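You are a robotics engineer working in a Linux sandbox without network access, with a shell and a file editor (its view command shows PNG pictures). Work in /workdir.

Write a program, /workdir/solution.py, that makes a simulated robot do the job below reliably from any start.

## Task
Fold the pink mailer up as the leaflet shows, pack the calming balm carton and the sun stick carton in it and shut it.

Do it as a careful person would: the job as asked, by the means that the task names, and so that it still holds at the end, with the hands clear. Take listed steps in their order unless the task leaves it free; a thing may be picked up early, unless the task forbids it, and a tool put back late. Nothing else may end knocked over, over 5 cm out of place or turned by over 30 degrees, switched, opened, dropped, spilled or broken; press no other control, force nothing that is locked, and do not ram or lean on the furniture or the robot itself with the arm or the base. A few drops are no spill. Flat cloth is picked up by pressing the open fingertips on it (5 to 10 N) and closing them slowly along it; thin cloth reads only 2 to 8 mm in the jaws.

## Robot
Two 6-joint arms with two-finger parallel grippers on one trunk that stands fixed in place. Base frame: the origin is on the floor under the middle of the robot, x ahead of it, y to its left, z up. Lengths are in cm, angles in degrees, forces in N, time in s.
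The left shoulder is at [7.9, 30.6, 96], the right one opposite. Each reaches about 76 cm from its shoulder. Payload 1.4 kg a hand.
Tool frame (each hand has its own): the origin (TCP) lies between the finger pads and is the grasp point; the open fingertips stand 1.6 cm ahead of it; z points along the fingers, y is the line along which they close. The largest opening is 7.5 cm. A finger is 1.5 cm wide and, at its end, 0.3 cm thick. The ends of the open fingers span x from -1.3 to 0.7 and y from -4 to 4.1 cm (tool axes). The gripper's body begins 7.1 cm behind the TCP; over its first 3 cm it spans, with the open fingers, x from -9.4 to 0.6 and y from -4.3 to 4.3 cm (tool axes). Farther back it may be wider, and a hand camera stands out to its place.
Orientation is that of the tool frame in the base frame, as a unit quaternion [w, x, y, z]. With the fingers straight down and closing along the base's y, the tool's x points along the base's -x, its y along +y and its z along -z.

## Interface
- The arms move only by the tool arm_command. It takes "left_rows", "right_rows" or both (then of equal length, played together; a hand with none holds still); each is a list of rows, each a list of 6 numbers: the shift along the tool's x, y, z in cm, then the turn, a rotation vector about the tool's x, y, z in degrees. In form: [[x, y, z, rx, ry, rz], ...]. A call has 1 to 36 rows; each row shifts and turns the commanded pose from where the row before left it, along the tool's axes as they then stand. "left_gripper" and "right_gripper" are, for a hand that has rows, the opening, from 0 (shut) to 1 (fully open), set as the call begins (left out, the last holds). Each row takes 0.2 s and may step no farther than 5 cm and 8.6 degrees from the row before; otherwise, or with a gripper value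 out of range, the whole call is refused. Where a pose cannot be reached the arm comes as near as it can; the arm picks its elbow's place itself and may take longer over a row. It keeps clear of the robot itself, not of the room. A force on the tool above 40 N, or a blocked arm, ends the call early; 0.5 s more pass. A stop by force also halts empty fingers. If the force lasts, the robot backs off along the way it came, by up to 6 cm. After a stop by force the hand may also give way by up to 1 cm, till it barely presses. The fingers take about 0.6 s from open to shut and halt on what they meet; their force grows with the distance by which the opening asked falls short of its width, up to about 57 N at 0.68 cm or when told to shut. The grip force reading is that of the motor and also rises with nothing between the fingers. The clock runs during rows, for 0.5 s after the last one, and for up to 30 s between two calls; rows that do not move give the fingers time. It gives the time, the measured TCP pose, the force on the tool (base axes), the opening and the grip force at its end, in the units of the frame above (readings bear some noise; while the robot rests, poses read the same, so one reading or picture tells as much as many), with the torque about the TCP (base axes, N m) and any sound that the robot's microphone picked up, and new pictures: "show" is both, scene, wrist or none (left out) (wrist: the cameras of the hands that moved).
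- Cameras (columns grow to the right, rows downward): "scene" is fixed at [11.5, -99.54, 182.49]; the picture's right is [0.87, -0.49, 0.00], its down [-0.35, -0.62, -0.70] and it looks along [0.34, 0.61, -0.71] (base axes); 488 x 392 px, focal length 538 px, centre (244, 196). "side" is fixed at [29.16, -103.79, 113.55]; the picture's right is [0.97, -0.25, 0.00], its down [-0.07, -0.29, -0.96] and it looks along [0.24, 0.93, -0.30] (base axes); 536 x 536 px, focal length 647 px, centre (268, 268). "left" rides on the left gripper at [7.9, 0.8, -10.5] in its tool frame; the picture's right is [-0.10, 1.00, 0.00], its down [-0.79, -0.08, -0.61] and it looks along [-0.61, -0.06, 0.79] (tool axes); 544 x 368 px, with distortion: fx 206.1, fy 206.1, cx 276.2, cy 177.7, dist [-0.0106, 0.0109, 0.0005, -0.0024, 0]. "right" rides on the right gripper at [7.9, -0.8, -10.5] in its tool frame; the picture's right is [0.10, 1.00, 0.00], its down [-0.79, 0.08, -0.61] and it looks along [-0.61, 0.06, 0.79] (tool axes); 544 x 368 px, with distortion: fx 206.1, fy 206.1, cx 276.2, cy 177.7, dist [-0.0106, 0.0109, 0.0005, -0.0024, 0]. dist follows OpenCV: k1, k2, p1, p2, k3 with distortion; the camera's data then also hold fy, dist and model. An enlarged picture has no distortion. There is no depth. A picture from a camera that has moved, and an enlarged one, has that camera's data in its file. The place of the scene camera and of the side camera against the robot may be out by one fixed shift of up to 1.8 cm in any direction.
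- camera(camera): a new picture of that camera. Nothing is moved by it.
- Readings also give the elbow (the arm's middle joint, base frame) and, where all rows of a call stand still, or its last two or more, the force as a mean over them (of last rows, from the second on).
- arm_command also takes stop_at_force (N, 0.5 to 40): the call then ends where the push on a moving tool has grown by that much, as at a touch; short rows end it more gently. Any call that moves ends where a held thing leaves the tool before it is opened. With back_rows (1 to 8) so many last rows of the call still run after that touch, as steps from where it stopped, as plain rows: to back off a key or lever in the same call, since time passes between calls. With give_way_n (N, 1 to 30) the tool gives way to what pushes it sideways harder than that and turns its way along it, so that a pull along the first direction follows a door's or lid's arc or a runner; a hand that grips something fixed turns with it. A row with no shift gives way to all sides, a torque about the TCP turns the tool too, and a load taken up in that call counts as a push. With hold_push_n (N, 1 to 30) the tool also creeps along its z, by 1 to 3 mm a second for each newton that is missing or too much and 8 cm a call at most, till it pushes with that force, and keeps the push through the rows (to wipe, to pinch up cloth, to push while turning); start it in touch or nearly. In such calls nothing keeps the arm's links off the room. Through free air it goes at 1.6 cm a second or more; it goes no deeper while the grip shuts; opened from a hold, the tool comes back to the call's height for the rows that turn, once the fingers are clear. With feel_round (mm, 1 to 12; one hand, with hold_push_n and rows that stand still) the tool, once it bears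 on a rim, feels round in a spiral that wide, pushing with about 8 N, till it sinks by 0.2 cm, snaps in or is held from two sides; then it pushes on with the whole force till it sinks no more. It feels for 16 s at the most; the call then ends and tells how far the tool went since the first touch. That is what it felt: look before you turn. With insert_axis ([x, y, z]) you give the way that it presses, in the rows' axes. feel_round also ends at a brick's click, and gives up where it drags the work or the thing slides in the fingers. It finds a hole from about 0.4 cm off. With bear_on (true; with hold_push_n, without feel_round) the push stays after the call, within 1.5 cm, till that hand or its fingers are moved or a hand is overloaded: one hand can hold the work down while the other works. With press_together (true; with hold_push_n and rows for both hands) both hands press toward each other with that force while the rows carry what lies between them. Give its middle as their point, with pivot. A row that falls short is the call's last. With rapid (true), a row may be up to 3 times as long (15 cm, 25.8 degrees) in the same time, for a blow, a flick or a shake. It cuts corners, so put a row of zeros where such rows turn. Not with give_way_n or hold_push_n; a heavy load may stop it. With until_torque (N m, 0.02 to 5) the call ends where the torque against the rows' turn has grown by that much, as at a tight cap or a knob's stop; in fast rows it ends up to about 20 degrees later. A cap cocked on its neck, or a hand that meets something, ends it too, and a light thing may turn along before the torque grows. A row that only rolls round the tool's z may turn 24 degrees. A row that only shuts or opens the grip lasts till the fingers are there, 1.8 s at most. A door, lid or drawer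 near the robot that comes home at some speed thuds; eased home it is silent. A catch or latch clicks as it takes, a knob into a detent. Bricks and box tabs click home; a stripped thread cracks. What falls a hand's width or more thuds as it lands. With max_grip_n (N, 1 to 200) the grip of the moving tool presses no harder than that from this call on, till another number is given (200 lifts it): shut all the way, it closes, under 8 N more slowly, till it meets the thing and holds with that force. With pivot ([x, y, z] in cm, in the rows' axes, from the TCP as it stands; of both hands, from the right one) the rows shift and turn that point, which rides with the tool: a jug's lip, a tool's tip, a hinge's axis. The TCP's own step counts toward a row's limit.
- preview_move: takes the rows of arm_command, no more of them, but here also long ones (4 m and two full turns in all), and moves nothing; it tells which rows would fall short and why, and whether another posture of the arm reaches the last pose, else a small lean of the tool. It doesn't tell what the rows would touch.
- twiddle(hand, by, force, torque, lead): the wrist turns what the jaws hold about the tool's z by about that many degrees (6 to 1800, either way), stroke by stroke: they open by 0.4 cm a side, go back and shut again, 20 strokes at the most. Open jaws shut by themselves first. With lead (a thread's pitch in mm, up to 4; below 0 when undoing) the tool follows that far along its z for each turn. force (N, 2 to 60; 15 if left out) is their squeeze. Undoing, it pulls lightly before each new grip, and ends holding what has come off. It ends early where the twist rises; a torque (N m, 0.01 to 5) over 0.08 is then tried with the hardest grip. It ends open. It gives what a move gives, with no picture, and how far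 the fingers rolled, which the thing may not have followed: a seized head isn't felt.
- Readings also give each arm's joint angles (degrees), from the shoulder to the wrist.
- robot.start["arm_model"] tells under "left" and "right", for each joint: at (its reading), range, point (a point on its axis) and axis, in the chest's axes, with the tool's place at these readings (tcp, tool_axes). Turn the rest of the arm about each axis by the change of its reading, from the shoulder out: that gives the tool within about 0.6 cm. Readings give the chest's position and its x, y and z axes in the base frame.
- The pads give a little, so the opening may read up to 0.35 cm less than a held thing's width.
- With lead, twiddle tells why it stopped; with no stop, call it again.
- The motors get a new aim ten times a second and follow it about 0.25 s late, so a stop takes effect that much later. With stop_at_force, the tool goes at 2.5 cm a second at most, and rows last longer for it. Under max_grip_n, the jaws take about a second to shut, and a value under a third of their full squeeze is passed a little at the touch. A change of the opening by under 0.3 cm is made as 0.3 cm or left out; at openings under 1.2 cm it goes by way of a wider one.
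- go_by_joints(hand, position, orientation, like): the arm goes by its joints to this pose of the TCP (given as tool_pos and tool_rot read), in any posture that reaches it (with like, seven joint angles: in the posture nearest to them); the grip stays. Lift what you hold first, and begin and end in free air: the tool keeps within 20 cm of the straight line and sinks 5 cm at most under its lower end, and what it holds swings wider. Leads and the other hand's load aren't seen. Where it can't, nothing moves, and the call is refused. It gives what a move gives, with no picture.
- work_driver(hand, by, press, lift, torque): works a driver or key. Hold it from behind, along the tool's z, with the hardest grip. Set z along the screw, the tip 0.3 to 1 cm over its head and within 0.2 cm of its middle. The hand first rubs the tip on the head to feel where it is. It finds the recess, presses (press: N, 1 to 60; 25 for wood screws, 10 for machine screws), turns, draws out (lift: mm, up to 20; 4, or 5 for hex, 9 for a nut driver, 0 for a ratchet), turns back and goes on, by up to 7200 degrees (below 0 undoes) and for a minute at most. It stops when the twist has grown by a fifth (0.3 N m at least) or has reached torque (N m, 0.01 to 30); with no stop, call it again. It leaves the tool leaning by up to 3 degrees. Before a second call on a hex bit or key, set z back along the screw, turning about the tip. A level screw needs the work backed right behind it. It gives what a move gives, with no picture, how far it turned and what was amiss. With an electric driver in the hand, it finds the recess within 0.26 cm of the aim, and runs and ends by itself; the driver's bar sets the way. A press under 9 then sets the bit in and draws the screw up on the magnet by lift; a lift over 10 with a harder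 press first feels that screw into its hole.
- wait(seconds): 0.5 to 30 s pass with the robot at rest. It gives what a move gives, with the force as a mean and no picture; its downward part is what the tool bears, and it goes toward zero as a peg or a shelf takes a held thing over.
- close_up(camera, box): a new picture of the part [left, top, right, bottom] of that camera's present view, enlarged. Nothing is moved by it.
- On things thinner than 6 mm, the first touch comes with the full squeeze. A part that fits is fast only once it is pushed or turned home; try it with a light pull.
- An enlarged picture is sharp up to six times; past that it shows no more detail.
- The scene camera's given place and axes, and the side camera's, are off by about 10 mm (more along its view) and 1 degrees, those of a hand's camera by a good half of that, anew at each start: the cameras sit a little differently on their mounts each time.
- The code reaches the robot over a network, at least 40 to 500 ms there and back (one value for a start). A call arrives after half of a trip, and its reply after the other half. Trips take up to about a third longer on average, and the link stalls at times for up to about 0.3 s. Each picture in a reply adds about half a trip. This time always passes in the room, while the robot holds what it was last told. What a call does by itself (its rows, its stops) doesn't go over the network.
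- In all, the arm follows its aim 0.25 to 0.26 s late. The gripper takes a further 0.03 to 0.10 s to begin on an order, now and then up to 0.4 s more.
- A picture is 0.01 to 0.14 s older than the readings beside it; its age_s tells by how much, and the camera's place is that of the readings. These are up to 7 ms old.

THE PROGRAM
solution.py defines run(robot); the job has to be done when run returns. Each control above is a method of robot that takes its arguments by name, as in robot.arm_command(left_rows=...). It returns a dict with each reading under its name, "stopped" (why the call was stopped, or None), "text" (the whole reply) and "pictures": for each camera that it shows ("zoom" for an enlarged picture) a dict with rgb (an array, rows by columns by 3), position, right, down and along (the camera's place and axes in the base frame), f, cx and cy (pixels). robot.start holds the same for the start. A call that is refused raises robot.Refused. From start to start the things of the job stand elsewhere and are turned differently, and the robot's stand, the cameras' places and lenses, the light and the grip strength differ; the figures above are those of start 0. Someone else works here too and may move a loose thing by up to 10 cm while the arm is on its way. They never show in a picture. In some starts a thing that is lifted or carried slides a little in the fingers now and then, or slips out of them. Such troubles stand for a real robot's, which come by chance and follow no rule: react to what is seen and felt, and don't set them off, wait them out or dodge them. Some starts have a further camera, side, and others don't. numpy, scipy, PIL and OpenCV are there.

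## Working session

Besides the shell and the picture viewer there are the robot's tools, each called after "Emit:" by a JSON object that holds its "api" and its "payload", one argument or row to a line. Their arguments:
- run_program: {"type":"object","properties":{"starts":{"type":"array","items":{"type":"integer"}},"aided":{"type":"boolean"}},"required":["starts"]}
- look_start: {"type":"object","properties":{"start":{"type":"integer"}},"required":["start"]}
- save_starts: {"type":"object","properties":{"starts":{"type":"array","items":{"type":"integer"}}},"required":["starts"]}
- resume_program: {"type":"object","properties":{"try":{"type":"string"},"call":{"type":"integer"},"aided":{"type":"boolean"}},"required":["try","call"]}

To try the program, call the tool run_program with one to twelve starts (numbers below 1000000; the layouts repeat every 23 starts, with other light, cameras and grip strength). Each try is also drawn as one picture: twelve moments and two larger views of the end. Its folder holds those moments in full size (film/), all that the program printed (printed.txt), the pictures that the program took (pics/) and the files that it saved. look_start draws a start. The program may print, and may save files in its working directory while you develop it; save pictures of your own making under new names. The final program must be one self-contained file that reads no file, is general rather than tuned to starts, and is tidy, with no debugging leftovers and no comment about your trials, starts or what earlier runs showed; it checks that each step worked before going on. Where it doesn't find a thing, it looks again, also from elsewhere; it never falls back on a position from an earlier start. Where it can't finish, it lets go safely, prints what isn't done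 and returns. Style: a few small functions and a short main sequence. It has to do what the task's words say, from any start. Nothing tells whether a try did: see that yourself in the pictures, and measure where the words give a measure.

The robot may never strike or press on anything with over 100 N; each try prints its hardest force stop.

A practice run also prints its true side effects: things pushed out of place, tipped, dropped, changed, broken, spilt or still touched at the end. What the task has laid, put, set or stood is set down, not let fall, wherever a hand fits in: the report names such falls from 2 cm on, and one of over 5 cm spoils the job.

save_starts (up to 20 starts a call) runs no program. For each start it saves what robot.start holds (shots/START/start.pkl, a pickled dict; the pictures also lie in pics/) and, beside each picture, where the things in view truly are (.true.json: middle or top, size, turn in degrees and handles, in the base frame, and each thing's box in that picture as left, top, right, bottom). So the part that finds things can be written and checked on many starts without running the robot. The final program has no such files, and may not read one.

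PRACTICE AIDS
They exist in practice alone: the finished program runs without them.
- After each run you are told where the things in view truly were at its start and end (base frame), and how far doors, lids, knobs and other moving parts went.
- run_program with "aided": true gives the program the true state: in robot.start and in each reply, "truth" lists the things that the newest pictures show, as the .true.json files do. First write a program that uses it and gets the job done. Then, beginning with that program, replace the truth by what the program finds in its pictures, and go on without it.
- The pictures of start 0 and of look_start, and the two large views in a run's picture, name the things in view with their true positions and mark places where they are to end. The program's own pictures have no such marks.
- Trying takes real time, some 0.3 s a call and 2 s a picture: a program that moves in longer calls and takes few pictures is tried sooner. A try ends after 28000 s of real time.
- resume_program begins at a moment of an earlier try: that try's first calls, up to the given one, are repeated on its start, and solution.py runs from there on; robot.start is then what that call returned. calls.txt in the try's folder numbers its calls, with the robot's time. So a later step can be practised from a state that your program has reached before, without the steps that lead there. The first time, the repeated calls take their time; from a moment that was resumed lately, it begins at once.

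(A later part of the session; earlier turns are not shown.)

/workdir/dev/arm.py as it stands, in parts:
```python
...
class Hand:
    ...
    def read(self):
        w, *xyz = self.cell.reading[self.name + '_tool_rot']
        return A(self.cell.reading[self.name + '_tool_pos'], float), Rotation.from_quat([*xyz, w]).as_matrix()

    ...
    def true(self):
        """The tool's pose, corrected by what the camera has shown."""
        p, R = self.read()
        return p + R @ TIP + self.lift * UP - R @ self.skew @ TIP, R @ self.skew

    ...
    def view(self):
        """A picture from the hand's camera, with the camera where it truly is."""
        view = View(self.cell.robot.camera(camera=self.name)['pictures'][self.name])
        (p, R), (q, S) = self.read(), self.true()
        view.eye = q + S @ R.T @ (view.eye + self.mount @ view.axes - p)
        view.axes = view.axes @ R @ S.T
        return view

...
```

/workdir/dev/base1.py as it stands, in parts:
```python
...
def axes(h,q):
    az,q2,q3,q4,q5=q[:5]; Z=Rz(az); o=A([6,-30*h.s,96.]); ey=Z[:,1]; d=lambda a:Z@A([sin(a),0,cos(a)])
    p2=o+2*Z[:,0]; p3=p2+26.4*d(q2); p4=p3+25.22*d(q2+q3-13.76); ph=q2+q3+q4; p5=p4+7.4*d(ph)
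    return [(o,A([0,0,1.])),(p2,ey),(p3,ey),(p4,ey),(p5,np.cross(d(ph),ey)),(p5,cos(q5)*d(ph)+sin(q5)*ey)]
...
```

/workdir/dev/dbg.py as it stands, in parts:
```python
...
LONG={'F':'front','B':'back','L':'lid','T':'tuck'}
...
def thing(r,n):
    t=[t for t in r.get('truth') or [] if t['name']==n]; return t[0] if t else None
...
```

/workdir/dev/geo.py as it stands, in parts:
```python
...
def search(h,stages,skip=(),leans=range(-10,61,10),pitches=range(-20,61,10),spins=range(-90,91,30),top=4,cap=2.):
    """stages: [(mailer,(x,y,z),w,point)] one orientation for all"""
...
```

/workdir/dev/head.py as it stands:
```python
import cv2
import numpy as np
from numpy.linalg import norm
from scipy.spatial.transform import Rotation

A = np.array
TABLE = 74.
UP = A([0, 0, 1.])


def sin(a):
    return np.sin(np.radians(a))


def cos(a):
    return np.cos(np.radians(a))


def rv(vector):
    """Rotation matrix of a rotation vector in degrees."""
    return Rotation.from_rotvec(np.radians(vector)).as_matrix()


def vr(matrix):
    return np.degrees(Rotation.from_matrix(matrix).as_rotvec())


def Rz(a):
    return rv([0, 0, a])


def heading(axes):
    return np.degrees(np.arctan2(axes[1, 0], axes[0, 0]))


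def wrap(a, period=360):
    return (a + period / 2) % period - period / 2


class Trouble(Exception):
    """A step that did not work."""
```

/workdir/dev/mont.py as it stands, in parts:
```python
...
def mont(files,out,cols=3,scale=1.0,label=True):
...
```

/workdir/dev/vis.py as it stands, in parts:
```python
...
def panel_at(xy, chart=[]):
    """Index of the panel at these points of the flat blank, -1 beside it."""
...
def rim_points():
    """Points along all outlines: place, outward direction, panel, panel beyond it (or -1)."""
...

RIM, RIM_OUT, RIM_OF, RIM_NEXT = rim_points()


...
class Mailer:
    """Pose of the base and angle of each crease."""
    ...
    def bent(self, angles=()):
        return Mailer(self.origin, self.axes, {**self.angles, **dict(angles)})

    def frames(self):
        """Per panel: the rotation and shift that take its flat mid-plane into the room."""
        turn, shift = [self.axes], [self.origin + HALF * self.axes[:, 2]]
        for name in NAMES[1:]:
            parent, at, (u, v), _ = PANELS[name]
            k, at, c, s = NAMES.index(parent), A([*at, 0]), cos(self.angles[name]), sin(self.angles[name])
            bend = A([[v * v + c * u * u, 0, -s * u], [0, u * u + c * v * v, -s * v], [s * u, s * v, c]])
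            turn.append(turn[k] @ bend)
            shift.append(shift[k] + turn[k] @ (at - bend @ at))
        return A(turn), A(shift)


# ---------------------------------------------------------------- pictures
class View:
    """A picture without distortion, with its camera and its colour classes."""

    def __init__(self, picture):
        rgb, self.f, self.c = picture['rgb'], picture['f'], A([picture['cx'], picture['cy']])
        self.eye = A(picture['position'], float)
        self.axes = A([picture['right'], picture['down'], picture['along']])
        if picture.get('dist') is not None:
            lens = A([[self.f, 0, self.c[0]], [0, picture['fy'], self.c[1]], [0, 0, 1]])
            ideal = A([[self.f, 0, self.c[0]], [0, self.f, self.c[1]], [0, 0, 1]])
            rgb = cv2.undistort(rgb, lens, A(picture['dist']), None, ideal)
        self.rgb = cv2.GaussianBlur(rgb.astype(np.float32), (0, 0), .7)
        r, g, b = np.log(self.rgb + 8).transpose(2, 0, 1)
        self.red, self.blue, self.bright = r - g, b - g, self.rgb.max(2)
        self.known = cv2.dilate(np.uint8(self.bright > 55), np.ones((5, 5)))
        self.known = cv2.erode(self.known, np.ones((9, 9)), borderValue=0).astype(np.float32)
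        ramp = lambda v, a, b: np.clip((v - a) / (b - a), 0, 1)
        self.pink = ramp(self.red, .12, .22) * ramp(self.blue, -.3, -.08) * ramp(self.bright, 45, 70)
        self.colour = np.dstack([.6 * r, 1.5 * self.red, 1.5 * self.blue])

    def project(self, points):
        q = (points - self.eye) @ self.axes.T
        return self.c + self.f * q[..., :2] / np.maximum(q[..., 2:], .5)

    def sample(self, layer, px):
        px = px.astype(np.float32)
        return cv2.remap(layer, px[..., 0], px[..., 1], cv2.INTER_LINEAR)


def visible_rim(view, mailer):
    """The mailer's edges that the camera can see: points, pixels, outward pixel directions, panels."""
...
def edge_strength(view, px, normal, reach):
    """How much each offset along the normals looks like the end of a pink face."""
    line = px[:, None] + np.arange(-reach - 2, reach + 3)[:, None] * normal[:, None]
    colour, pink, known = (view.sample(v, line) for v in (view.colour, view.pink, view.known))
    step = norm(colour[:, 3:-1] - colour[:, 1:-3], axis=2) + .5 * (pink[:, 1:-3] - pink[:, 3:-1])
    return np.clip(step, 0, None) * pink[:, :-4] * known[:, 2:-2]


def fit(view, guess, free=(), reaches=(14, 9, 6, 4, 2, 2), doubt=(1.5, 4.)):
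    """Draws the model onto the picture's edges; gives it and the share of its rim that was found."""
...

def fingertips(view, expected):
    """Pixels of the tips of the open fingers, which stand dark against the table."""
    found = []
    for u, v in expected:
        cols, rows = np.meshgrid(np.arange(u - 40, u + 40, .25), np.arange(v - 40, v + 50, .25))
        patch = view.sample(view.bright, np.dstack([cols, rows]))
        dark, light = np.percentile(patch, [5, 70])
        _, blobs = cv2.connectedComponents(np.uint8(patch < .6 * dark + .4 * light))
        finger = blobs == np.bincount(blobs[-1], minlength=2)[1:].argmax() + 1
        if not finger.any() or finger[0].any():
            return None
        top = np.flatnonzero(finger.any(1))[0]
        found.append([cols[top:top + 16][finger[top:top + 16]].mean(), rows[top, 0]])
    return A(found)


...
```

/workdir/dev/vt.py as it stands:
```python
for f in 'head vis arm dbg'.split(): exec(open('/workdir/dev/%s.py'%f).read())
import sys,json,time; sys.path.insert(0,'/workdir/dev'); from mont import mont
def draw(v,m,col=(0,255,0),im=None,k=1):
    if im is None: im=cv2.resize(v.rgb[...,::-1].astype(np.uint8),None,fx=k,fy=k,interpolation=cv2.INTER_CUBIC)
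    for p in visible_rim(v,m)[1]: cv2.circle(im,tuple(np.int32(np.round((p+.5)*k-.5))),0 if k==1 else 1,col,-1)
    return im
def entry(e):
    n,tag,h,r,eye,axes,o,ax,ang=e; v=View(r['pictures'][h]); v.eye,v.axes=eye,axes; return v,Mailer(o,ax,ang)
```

View /workdir/m0.png

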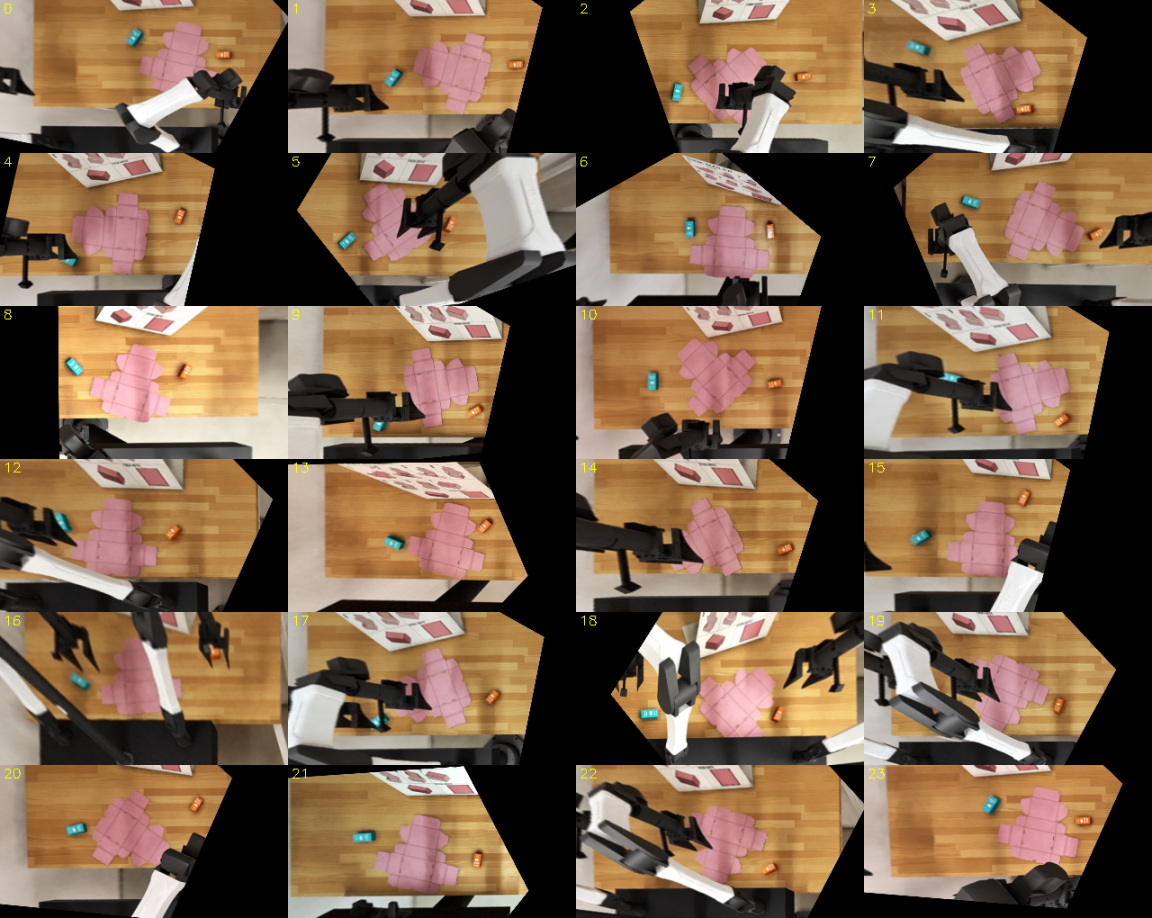

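```bash
cd /workdir; cat > dev/t.py <<'E'
exec(open('/workdir/dev/vt.py').read())
ims=[]
def truth(s,cam):
    j=json.load(open('/workdir/shots/%d/pics/000_%s.true.json'%(s,cam))); return j if isinstance(j,list) else j['things']
for s in range(26):
    st=pickle.load(open('/workdir/shots/%d/start.pkl'%s,'rb')); T={}
    for cam in st['pictures']:
        for t in truth(s,cam): T.setdefault(t['name'],t)
    print(s,*['%s (%.0f,%.0f|%.0f) %s'%(n[0],*T[n]['centre'][:2],T[n]['yaw'],T[n]['size'] if s<2 else '') for n in('calming balm carton','sun stick carton') if n in T],end=' ; ')
    if s%2: continue
    for cam,n in (('right','sun stick carton'),('left','calming balm carton')):
        v=View(st['pictures'][cam]); px=v.project(A(T[n]['centre'])); g=np.stack(np.meshgrid(np.arange(-45,45.),np.arange(-45,45.)),-1)+px
        ims.append(v.sample(v.rgb,g)[...,::-1].astype(np.uint8))
        if cam=='right':
            wood=(v.blue<-.3)&(v.red>.1)&(v.bright>60)
            for lay in (v.red,-v.blue): ims.append(cv2.applyColorMap(np.uint8(np.clip((v.sample(lay,g)-np.median(lay[wood]))*400+64,0,255)),cv2.COLORMAP_JET))
mont(ims,'/workdir/m0.png',12,1)
E
python3 dev/t.py
```

```text
0 c (67,6|-125) [4.2, 9.0, 1.9] s (57,-44|-177) [3.6, 7.5, 1.9] ; 1 c (48,24|-126) [4.2, 9.0, 1.9] s (55,-44|-178) [3.6, 7.5, 1.9] ; 2 c (40,27|79)  s (49,-42|-174)  ; 3 c (61,44|-21)  s (28,-12|-175)  ; 4 c (32,40|-28)  s (55,-21|-112)  ; 5 c (41,47|-137)  s (51,-9|66)  ; 6 c (49,18|89)  s (48,-26|-84)  ; 7 c (61,24|162)  s (44,-45|-150)  ; 8 c (56,38|-48)  s (53,-23|-118)  ; 9 c (27,30|-114)  s (32,-22|-153)  ; 10 c (50,36|-91)  s (48,-31|12)  ; 11 c (54,27|-15)  s (31,-30|38)  ; 12 c (51,35|-69)  s (46,-22|49)  ; 13 c (44,22|158)  s (54,-30|46)  ; 14 c (48,36|-109)  s (40,-37|-160)  ; 15 c (44,43|-148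)  s (66,-13|64)  ; 16 c (47,34|-32)  s (62,-39|4)  ; 17 c (31,25|-146)  s (44,-37|50)  ; 18 c (33,39|3)  s (31,-31|64)  ; 19 c (37,27|88)  s (39,-30|70)  ; 20 c (54,36|-167)  s (68,-31|-123)  ; 21 c (50,35|-177)  s (38,-25|82)  ; 22 c (38,39|-156)  s (30,-26|-155)  ; 23 c (67,6|-125)  s (57,-44|-177)  ; 24 c (48,24|-126)  s (55,-44|-178)  ; 25 c (40,27|79)  s (49,-42|-174)  ; 
```

View /workdir/m0.png

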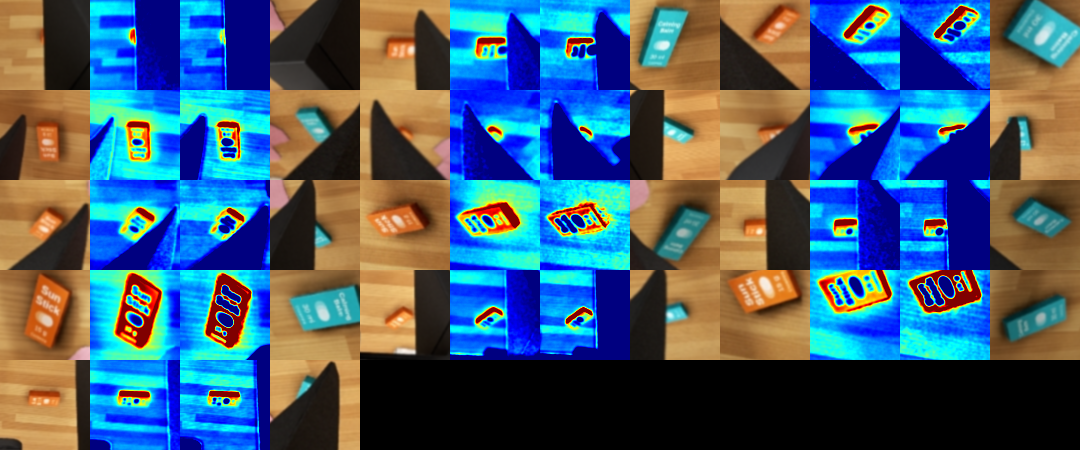

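```bash
cd /workdir; cp dev/vis.py dev/vis_old.py; cp dev/arm.py dev/arm_old.py; cp dev/dbg.py dev/dbg_old.py; cp dev/ops.py dev/ops_proto.py
python3 - <<'E'
s=open('/workdir/dev/vis.py').read()
s=s.replace('''RIM, RIM_OUT, RIM_OF, RIM_NEXT = rim_points()
''','''def face_points():
    """Points spread over all panels, a little off the rim, and their panels."""
    grid = np.mgrid[-21:21.1:1.4, -11.2:28:1.4].reshape(2, -1).T
    inside = np.min([panel_at(grid + d) for d in ((0, 0), (.4, .4), (.4, -.4), (-.4, .4), (-.4, -.4))], 0) >= 0
    return grid[inside], panel_at(grid[inside])


RIM, RIM_OUT, RIM_OF, RIM_NEXT = rim_points()
FACE, FACE_OF = face_points()
''')
s=s.replace('''        return A(turn), A(shift)
''','''        return A(turn), A(shift)

    def faces(self):
        turn, shift = self.frames()
        return np.einsum('nij,nj->ni', turn[FACE_OF][:, :, :2], FACE) + shift[FACE_OF]
''')
s=s.replace('''        self.colour = np.dstack''','''        self.vote = np.float32(self.bright > 55) * (2 * self.pink - 1)
        self.colour = np.dstack''')
s=s.replace('''    def sample(self, layer, px):''','''    def on_level(self, px, z):
        ray = np.append((px - self.c) / self.f, 1) @ self.axes
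        return self.eye + ray * (z - self.eye[2]) / min(ray[2], -1e-3)

    def sample(self, layer, px):''')
s=s.replace('''def fingertips(''','''def search(view, mailer, spread, turns):
    """The mailer shifted and turned on the table to where it covers the most pink."""
    shifts = np.mgrid[-spread:spread + 1:2, -spread:spread + 1:2, :1].reshape(3, -1).T
    shape = mailer.faces() - mailer.origin
    votes = A([view.sample(view.vote, view.project(mailer.origin + shifts[:, None] + shape @ Rz(a).T)).sum(1)
               for a in turns])
    fits = [fit(view, Mailer(mailer.origin + shifts[votes[i].argmax()], Rz(turns[i]) @ mailer.axes, mailer.angles),
                reaches=(20, 14, 9, 6, 4, 2, 2)) for i in np.argsort(-votes.max(1))[:4]]
    return max(fits, key=lambda found: found[1])


def measure(view, mailer, name, angles):
    """Which of these angles of a crease agrees best with the picture."""
    def agreement(angle):
        m = mailer.bent({name: angle})
        _, px, normal, _ = visible_rim(view, m)
        edges = np.minimum(edge_strength(view, px, normal, 1).max(1), .5) - .15 if len(px) else 0
        return np.sum(edges) + np.minimum(view.sample(view.vote, view.project(m.faces())[None]), 0).sum()
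    return max(angles, key=agreement)


CARTONS = {'calming balm': A([4.2, 9., 1.9]), 'sun stick': A([3.6, 7.5, 1.9])}


def carton_pixels(view, name):
    """The largest patch of this carton's colour: teal for the balm, orange for the sun stick."""
    wood = (view.blue < -.3) & (view.red > .1) & (view.bright > 60)
    red, blue = (np.median(v[wood]) if wood.any() else 0 for v in (view.red, view.blue))
    mask = view.red < -.35 if name == 'calming balm' else (view.red > red + .2) & (view.blue < blue - .12)
    mask = cv2.morphologyEx(np.uint8(mask & (view.bright > 40)), cv2.MORPH_OPEN, np.ones((2, 2)), anchor=(0, 0))
    count, blobs = cv2.connectedComponents(cv2.dilate(mask, np.ones((5, 5))))
    sizes = np.bincount(blobs[mask > 0], minlength=count)
    return np.argwhere((blobs == sizes.argmax()) & (mask > 0))[:, ::-1] if sizes.max() > 25 else None


def find_carton(view, name, floor=TABLE):
    """A carton's pose on a level floor, and by how much its outline misses the picture's."""
    pixels = carton_pixels(view, name)
    if pixels is None:
        return None, np.inf
    corners = (np.mgrid[:2, :2, :2].reshape(3, -1).T - [.5, .5, 0]) * CARTONS[name]
    ways = A([cos(np.arange(0, 360, 15)), sin(np.arange(0, 360, 15))])
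    middle, extent = view.on_level(pixels.mean(0), floor + 1.3), (pixels @ ways).max(0)

    def miss(v):
        outline = (view.project([*v[:2], floor] + corners @ Rz(v[2]).T) @ ways).max(0)
        return (outline - extent) * norm(middle - view.eye) / view.f
    best = min((least_squares(miss, [*middle[:2], a], loss='soft_l1', f_scale=.2) for a in (0, 60, 120)),
               key=lambda result: result.cost)
    return Mailer([*best.x[:2], floor], Rz(best.x[2])), norm(best.fun) / 5


def fingertips(''')
open('/workdir/dev/vis.py','w').write(s)
s=open('/workdir/dev/head.py').read()
s=s.replace('from scipy.spatial','from scipy.optimize import least_squares\nfrom scipy.spatial'); open('/workdir/dev/head.py','w').write(s)
E
cat > dev/t.py <<'E'
exec(open('/workdir/dev/vt.py').read())
import glob
def truth(s,cam):
    j=json.load(open('/workdir/shots/%d/pics/000_%s.true.json'%(s,cam))); return j if isinstance(j,list) else j['things']
print(len(FACE))
for s in range(26):
    st=pickle.load(open('/workdir/shots/%d/start.pkl'%s,'rb')); T={}
    for cam in st['pictures']:
        for t in truth(s,cam): T.setdefault(t['name'],t)
    o=''
    for cam in ('left','right','scene'):
        v=View(st['pictures'][cam]); t0=time.time(); m,q=search(v,Mailer([45,0,74],np.eye(3)),22,np.arange(0,360,8)); t=T['pink mailer']
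        o+=' | %s q%.2f n%d %.0f,%.0f'%(cam[0],q,len(visible_rim(v,m)[0]),norm(m.origin[:2]-t['centre'][:2]),wrap(heading(m.axes)-t['yaw']))
        for n in CARTONS:
            f,e=find_carton(v,n); t=T[n+' carton']
            if f and (cam[0]=='s' or (cam[0]=='l')==(n[0]=='c')): o+=' %s(e%.1f %.0f,%.0f)'%(n[0],e,norm(f.origin[:2]-t['centre'][:2]),wrap(heading(f.axes)-t['yaw'],180))
    print(s,o)
print(time.time()-t0)
E
python3 dev/t.py
```

```text
544
0  | l q0.74 n258 3,2 | r q0.67 n262 7,6 s(e2.2 2,-78) | s q0.66 n406 3,-1 c(e0.6 2,6) s(e0.3 2,-0)
1  | l q0.81 n381 1,0 c(e0.8 1,4) | r q0.72 n284 2,-0 s(e0.5 3,4) | s q0.82 n485 4,1 c(e0.5 3,-8) s(e0.1 3,3)
2  | l q0.93 n412 2,2 c(e0.3 3,6) | r q0.85 n175 1,1 s(e1.2 2,76) | s q0.85 n343 3,0 c(e0.3 3,1) s(e0.6 3,2)
3  | l q0.63 n300 2,1 c(e0.6 3,5) | r q0.87 n387 1,2 s(e0.1 0,3) | s q0.74 n485 1,0 c(e0.5 6,2) s(e0.1 3,4)
4  | l q0.82 n371 1,-0 c(e0.2 1,-1) | r q0.72 n105 10,7 s(e0.5 5,12) | s q0.82 n485 1,-0 c(e1.5 4,32) s(e0.1 1,1)
5  | l q0.84 n411 1,1 c(e0.3 0,2) | r q0.74 n232 4,2 s(e0.3 3,6) | s q0.84 n329 2,-1 c(e0.3 1,-2) s(e0.3 1,-2)
6  | l q0.77 n278 1,1 c(e1.1 2,-14) | r q0.92 n413 3,-2 s(e0.1 1,-1) | s q0.77 n462 2,-0 c(e0.5 2,-5) s(e1.8 1,1)
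7  | l q0.64 n273 2,-1 c(e2.4 3,86) | r q0.75 n440 1,0 s(e0.3 1,-1) | s q0.77 n485 3,-1 c(e0.4 3,2) s(e0.8 3,-3)
8  | l q0.76 n327 0,1 c(e0.9 2,-26) | r q0.67 n359 4,-2 s(e11.1 141,-84) | s q0.77 n485 2,1 c(e0.3 1,1) s(e0.6 1,-4)
9  | l q0.76 n442 1,-3 c(e0.3 2,-4) | r q0.81 n413 1,-1 s(e0.2 1,-1) | s q0.92 n432 2,0 c(e1.4 3,-65) s(e0.3 2,2)
10  | l q0.85 n385 5,-5 c(e1.0 3,-14) | r q0.71 n369 2,2 s(e1.4 2,38) | s q0.80 n485 1,-0 c(e0.6 2,8) s(e0.2 2,1)
11  | l q0.60 n328 2,2 c(e1.7 5,88) | r q0.84 n408 1,-0 s(e0.1 1,-2) | s q0.70 n450 5,1 c(e0.7 6,3) s(e0.5 4,1)
12  | l q0.71 n351 2,1 c(e1.3 5,-35) | r q0.77 n437 1,1 s(e0.3 1,2) | s q0.71 n473 3,1 c(e0.4 10,17) s(e0.2 6,-1)
13  | l q0.82 n275 1,-0 c(e0.3 1,-2) | r q0.74 n310 3,4 s(e3.1 144,24) | s q0.86 n485 1,0 c(e0.6 2,10) s(e0.2 1,0)
14  | l q0.84 n403 0,-0 c(e0.1 2,1) | r q0.85 n404 1,-3 s(e0.2 1,-2) | s q0.85 n421 1,0 s(e0.2 1,4)
15  | l q0.80 n457 2,-1 c(e0.4 1,-0) | r q0.88 n289 2,2 s(e6.5 128,-81) | s q0.64 n475 3,-0 c(e0.4 5,-6) s(e0.2 4,2)
16  | l q0.85 n407 2,-0 c(e0.5 2,-3) | r q0.78 n255 4,2 s(e1.0 3,-87) | s q0.50 n458 3,-0 c(e0.8 5,-7) s(e8.1 58,-2)
17  | l q0.75 n397 1,2 c(e0.4 2,0) | r q0.87 n409 1,1 s(e0.5 1,-10) | s q0.71 n441 2,1 c(e0.6 5,-14) s(e0.2 3,-0)
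18  | l q0.62 n169 6,-1 c(e0.3 2,0) | r q0.89 n351 1,1 s(e0.2 0,3) | s q0.74 n421 1,1 c(e0.3 1,0) s(e0.2 2,4)
19  | l q0.83 n417 3,-0 c(e0.3 2,0) | r q0.83 n386 1,1 s(e0.4 1,4) | s q0.71 n398 2,1 s(e0.1 2,1)
20  | l q0.66 n317 2,0 c(e1.5 1,67) | r q0.69 n383 2,-0 s(e0.5 2,3) | s q0.78 n474 1,1 c(e0.5 2,-3) s(e0.2 2,0)
21  | l q0.80 n255 3,2 c(e1.7 5,57) | r q0.92 n440 2,3 s(e0.2 1,3) | s q0.83 n485 2,-0 c(e0.3 2,0) s(e0.1 1,0)
22  | l q0.77 n452 1,-0 c(e0.5 1,-3) | r q0.83 n363 2,-5 s(e0.2 3,-5) | s q0.73 n414 2,1 s(e0.4 2,-0)
23  | l q0.77 n281 3,2 | r q0.65 n286 5,6 s(e0.5 4,3) | s q0.78 n470 1,1 c(e0.4 3,-4) s(e0.1 2,1)
24  | l q0.74 n245 3,-0 c(e2.8 2,4) | r q0.78 n280 1,-0 s(e0.6 3,5) | s q0.87 n485 3,-1 c(e0.5 3,-10) s(e0.2 2,0)
25  | l q0.76 n407 4,2 c(e0.2 3,2) | r q0.93 n389 1,1 s(e0.2 1,1) | s q0.84 n485 1,1 c(e1.4 3,38)
0.6461868286132812
```

```bash
cd /workdir; grep -c "def search\|def measure\|def find_carton" dev/vis.py; cat > dev/t2.py <<'E'
exec(open('/workdir/dev/vt.py').read())
import glob
rng=np.random.default_rng(0); R={}
for run in sys.argv[1:]:
    for f in glob.glob('/workdir/runs/%s_*/log.pkl'%run):
        prev=None
        for e in pickle.load(open(f,'rb')):
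            v,g=entry(e); ang=dict(g.angles); ch=[n for n in ang if prev and abs(ang[n]-prev[n])>6]; prev=ang
            if not ch or not e[1]: continue
            m,q=fit(v,g,doubt=(1.,2.))
            for n in ch:
                a=measure(v,m,n,np.arange(-60,166,4)); k=[k for k in LONG if LONG[k]==n][0]
                R.setdefault(k,[]).append('%s:%.0f%s'%(e[1],ang[n],'' if abs(a-ang[n])<5 else '->%d'%a))
for k in R: print(k,len(R[k]),'ok',sum('->' not in r for r in R[k]),' '.join(r for r in R[k] if '->' in r))
E
time python3 dev/t2.py 042 043 044 045 046 047
```

```text
3
F 18 ok 10 held:92->164 held:91->164 held:92->148 lifted:59->152 lifted:92->120 f3:78->164 f7:146->140 rest:38->12
rBE 15 ok 9 e90:30->36 e165:14->40 nudged:30->36 e160:147->88 p7:88->80 done:76->-20
B 6 ok 6 
rFE 16 ok 11 e165:166->160 done:51->0 p90:112->164 p150:90->160 f8:-76->92
rO 7 ok 5 done:50->164 under:8->164
rW 4 ok 2 p150:0->148 p7:35->-20
rI 5 ok 3 p7:90->120 p9:109->80
L 1 ok 1 
rG 1 ok 0 pinch:71->-60
lFE 6 ok 2 f7:-24->-60 f8:-76->-60 rest:-43->128 e160:172->0
real	0m12.058s
user	0m11.973s
sys	0m0.410s
```

```bash
cd /workdir; cat > dev/t3.py <<'E'
exec(open('/workdir/dev/vt.py').read())
import glob
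for run in sys.argv[1:]:
    D={}
    for e in pickle.load(open(glob.glob('/workdir/runs/%s_*/log.pkl'%run)[0],'rb')):
        v,g=entry(e); r=e[3]; t=thing(r,'pink mailer'); h=e[2]
        if not t or t.get('tilt',0)>.5: continue
        m,q=fit(v,g,doubt=(1.,2.))
        if q<.75: continue
        raw=A([r['pictures'][h][k] for k in('right','down','along')]); true=v.axes@m.axes@Rz(t['yaw']).T
        W=true.T@raw   # world-frame error
        w,*x=r[h+'_tool_rot']; R=Rotation.from_quat([*x,w]).as_matrix(); D.setdefault(h,[]).append((R,vr(W),np.degrees(np.arccos(-R[2,2])),norm(r[h+'_ft_force'])))
    for h,d in D.items():
        W=A([k[1] for k in d]); T=A([k[0].T@k[1] for k in d]); lean=A([k[2] for k in d])
        J=np.vstack([k[0][:2] for k in d]); s=np.linalg.solve(J.T@J+.02*np.eye(3),J.T@W[:,:2].ravel()); res=A([k[1][2]-(k[0]@s)[2] for k in d])
        print(run,h,len(d),'tool mean',T.mean(0),'sd',T.std(0),'yaw err mean %.1f sd %.1f'%(W[:,2].mean(),W[:,2].std()),'wahba',s,'resid mean %.1f sd %.1f'%(res.mean(),res.std()))
E
python3 dev/t3.py 025 027 029 033 035 042 046 047 2>&1 | tail -20
```

```text
Traceback (most recent call last):
  File "/workdir/dev/t3.py", line 12, in <module>
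    w,*x=r[h+'_tool_rot']; R=Rotation.from_quat([*x,w]).as_matrix(); D.setdefault(h,[]).append((R,vr(W),np.degrees(np.arccos(-R[2,2])),norm(r[h+'_ft_force'])))
         ~^^^^^^^^^^^^^^^
KeyError: 'left_tool_rot'
```

```bash
cd /workdir; python3 - <<'E'
s=open('/workdir/dev/t3.py').read()
s=s.replace("w,*x=r[h+'_tool_rot']; R=Rotation.from_quat([*x,w]).as_matrix();","k=1 if h=='left' else -1; C=A([[-.1*k,1,0],[-.79,-.08*k,-.61],[-.61,-.06*k,.79]]); R=raw.T@C;").replace(",norm(r[h+'_ft_force'])","")
open('/workdir/dev/t3.py','w').write(s)
E
python3 dev/t3.py 025 027 029 033 035 042 046 047 2>&1 | tail -20
```

```text
025 left 11 tool mean [-2.6  0.3  2.3] sd [0.4 0.2 0.2] yaw err mean -1.1 sd 0.3 wahba [-2.5  0.4  2.7] resid mean 0.4 sd 0.4
025 right 10 tool mean [ 1.6 -0.   2.6] sd [0.4 0.2 0.2] yaw err mean -2.7 sd 0.3 wahba [1.5 0.  2.5] resid mean -0.1 sd 0.2
027 left 12 tool mean [-2.5  0.4  2.4] sd [0.4 0.5 0.3] yaw err mean -1.3 sd 0.5 wahba [-2.5  0.2  2.4] resid mean -0.2 sd 0.5
027 right 18 tool mean [ 1.6 -0.5  2.8] sd [0.4 0.4 0.3] yaw err mean -2.8 sd 0.4 wahba [ 1.6 -0.5  2.8] resid mean -0.1 sd 0.3
029 left 1 tool mean [-2.4  0.5  2.5] sd [0. 0. 0.] yaw err mean -1.4 sd 0.0 wahba [-2.7 -0.5  1.6] resid mean -1.4 sd 0.0
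029 right 5 tool mean [ 1.3 -0.8  3.1] sd [0.5 0.5 0.6] yaw err mean -2.7 sd 0.4 wahba [ 1.4 -0.9  3.5] resid mean 0.5 sd 0.4
033 right 2 tool mean [0.3 0.8 1.5] sd [0.1 0.2 0. ] yaw err mean -1.7 sd 0.2 wahba [-0.1 -0.2  0.2] resid mean -1.6 sd 0.2
035 right 8 tool mean [1.  0.3 2.3] sd [0.7 0.9 0.4] yaw err mean -2.6 sd 0.5 wahba [0.3 0.3 0.8] resid mean -1.8 sd 0.6
042 left 1 tool mean [-0.9  2.4  3. ] sd [0. 0. 0.] yaw err mean -1.6 sd 0.0 wahba [-2.   2.2  1.9] resid mean -1.6 sd 0.0
042 right 8 tool mean [ 1.1 -0.7  3.2] sd [0.3 0.5 0.2] yaw err mean -2.6 sd 0.4 wahba [ 0.9 -0.1  2.8] resid mean -0.8 sd 0.4
046 right 5 tool mean [ 2.4 -0.8 -0.6] sd [0.2 0.3 0.2] yaw err mean 0.3 sd 0.3 wahba [ 2.4 -0.4 -1.7] resid mean -1.2 sd 0.1
046 left 13 tool mean [ 1.5 -1.6 -1.8] sd [0.3 0.4 0.7] yaw err mean 2.2 sd 0.5 wahba [ 1.5 -1.5 -1.1] resid mean 0.7 sd 0.7
047 right 20 tool mean [ 2.7 -0.3 -0.6] sd [0.7 0.9 0.4] yaw err mean 0.0 sd 0.6 wahba [ 2.8 -0.4 -0.4] resid mean 0.3 sd 0.7
047 left 20 tool mean [ 1.3 -1.4 -1.5] sd [0.6 0.6 0.9] yaw err mean 1.8 sd 0.7 wahba [ 1.3 -1.4 -0.9] resid mean 0.6 sd 0.9
```

```bash
cd /workdir; grep -h '!!' runs/04[0-7]*/printed.txt | cut -c1-260 | sort -u -k3 | head -14; ls runs/047_start9; sed -n 1,4p runs/047_start9/calls.txt | cut -c1-200; python3 -c "import scipy;print(scipy.__version__)"
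```

```text
  !! 188  ["left (row 10: the arm can't take that pose from this posture; short by 1.4 cm and 1.0 degrees)"]
  !! 172  ["left (row 2: the arm can't take that pose from this posture; short by 0.6 cm and 2.0 degrees)"]
  !! 170  ["left (row 7: the arm can't take that pose from this posture; short by 0.4 cm and 0.0 degrees)"]
  !! 104  ['left (row 11: the arm is stretched; short by 1.8 cm and 0.0 degrees)']
  !! 189  ['left (row 13: the arm is stretched; short by 0.5 cm and 0.0 degrees)']
  !! 84  ['left (row 1: the arm would meet the other arm; short by 0.6 cm and 1.0 degrees)']
  !! 79  ['left (row 1: the arm would meet the other arm; short by 0.7 cm and 0.0 degrees)']
  !! 80  ['left (row 1: the arm would meet the other arm; short by 0.7 cm and 1.0 degrees)']
  !! 81  ['left (row 1: the arm would meet the other arm; short by 0.8 cm and 1.0 degrees)']
  !! 78  ['left (row 1: the arm would meet the other arm; short by 1.0 cm and 0.0 degrees)']
  !! 105  ['left (row 1: the arm would meet the other arm; short by 1.9 cm and 4.0 degrees)']
  !! 76  ['left (row 3: the arm would meet the other arm; short by 1.3 cm and 0.0 degrees)']
  !! 85  ['right(row 1: joint 4 at its end (1 is at the shoulder); short by 0.9 cm and 1.0 degrees)']
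  !! 91  ['right(row 1: the arm would meet the other arm; short by 0.8 cm and 1.0 degrees)']
calls.txt
film
film.png
log.pkl
pics
printed.txt
solution.py
1 2.2 s arm_command
2 2.5 s camera
3 2.8 s camera
4 3.1 s camera
1.16.1
```

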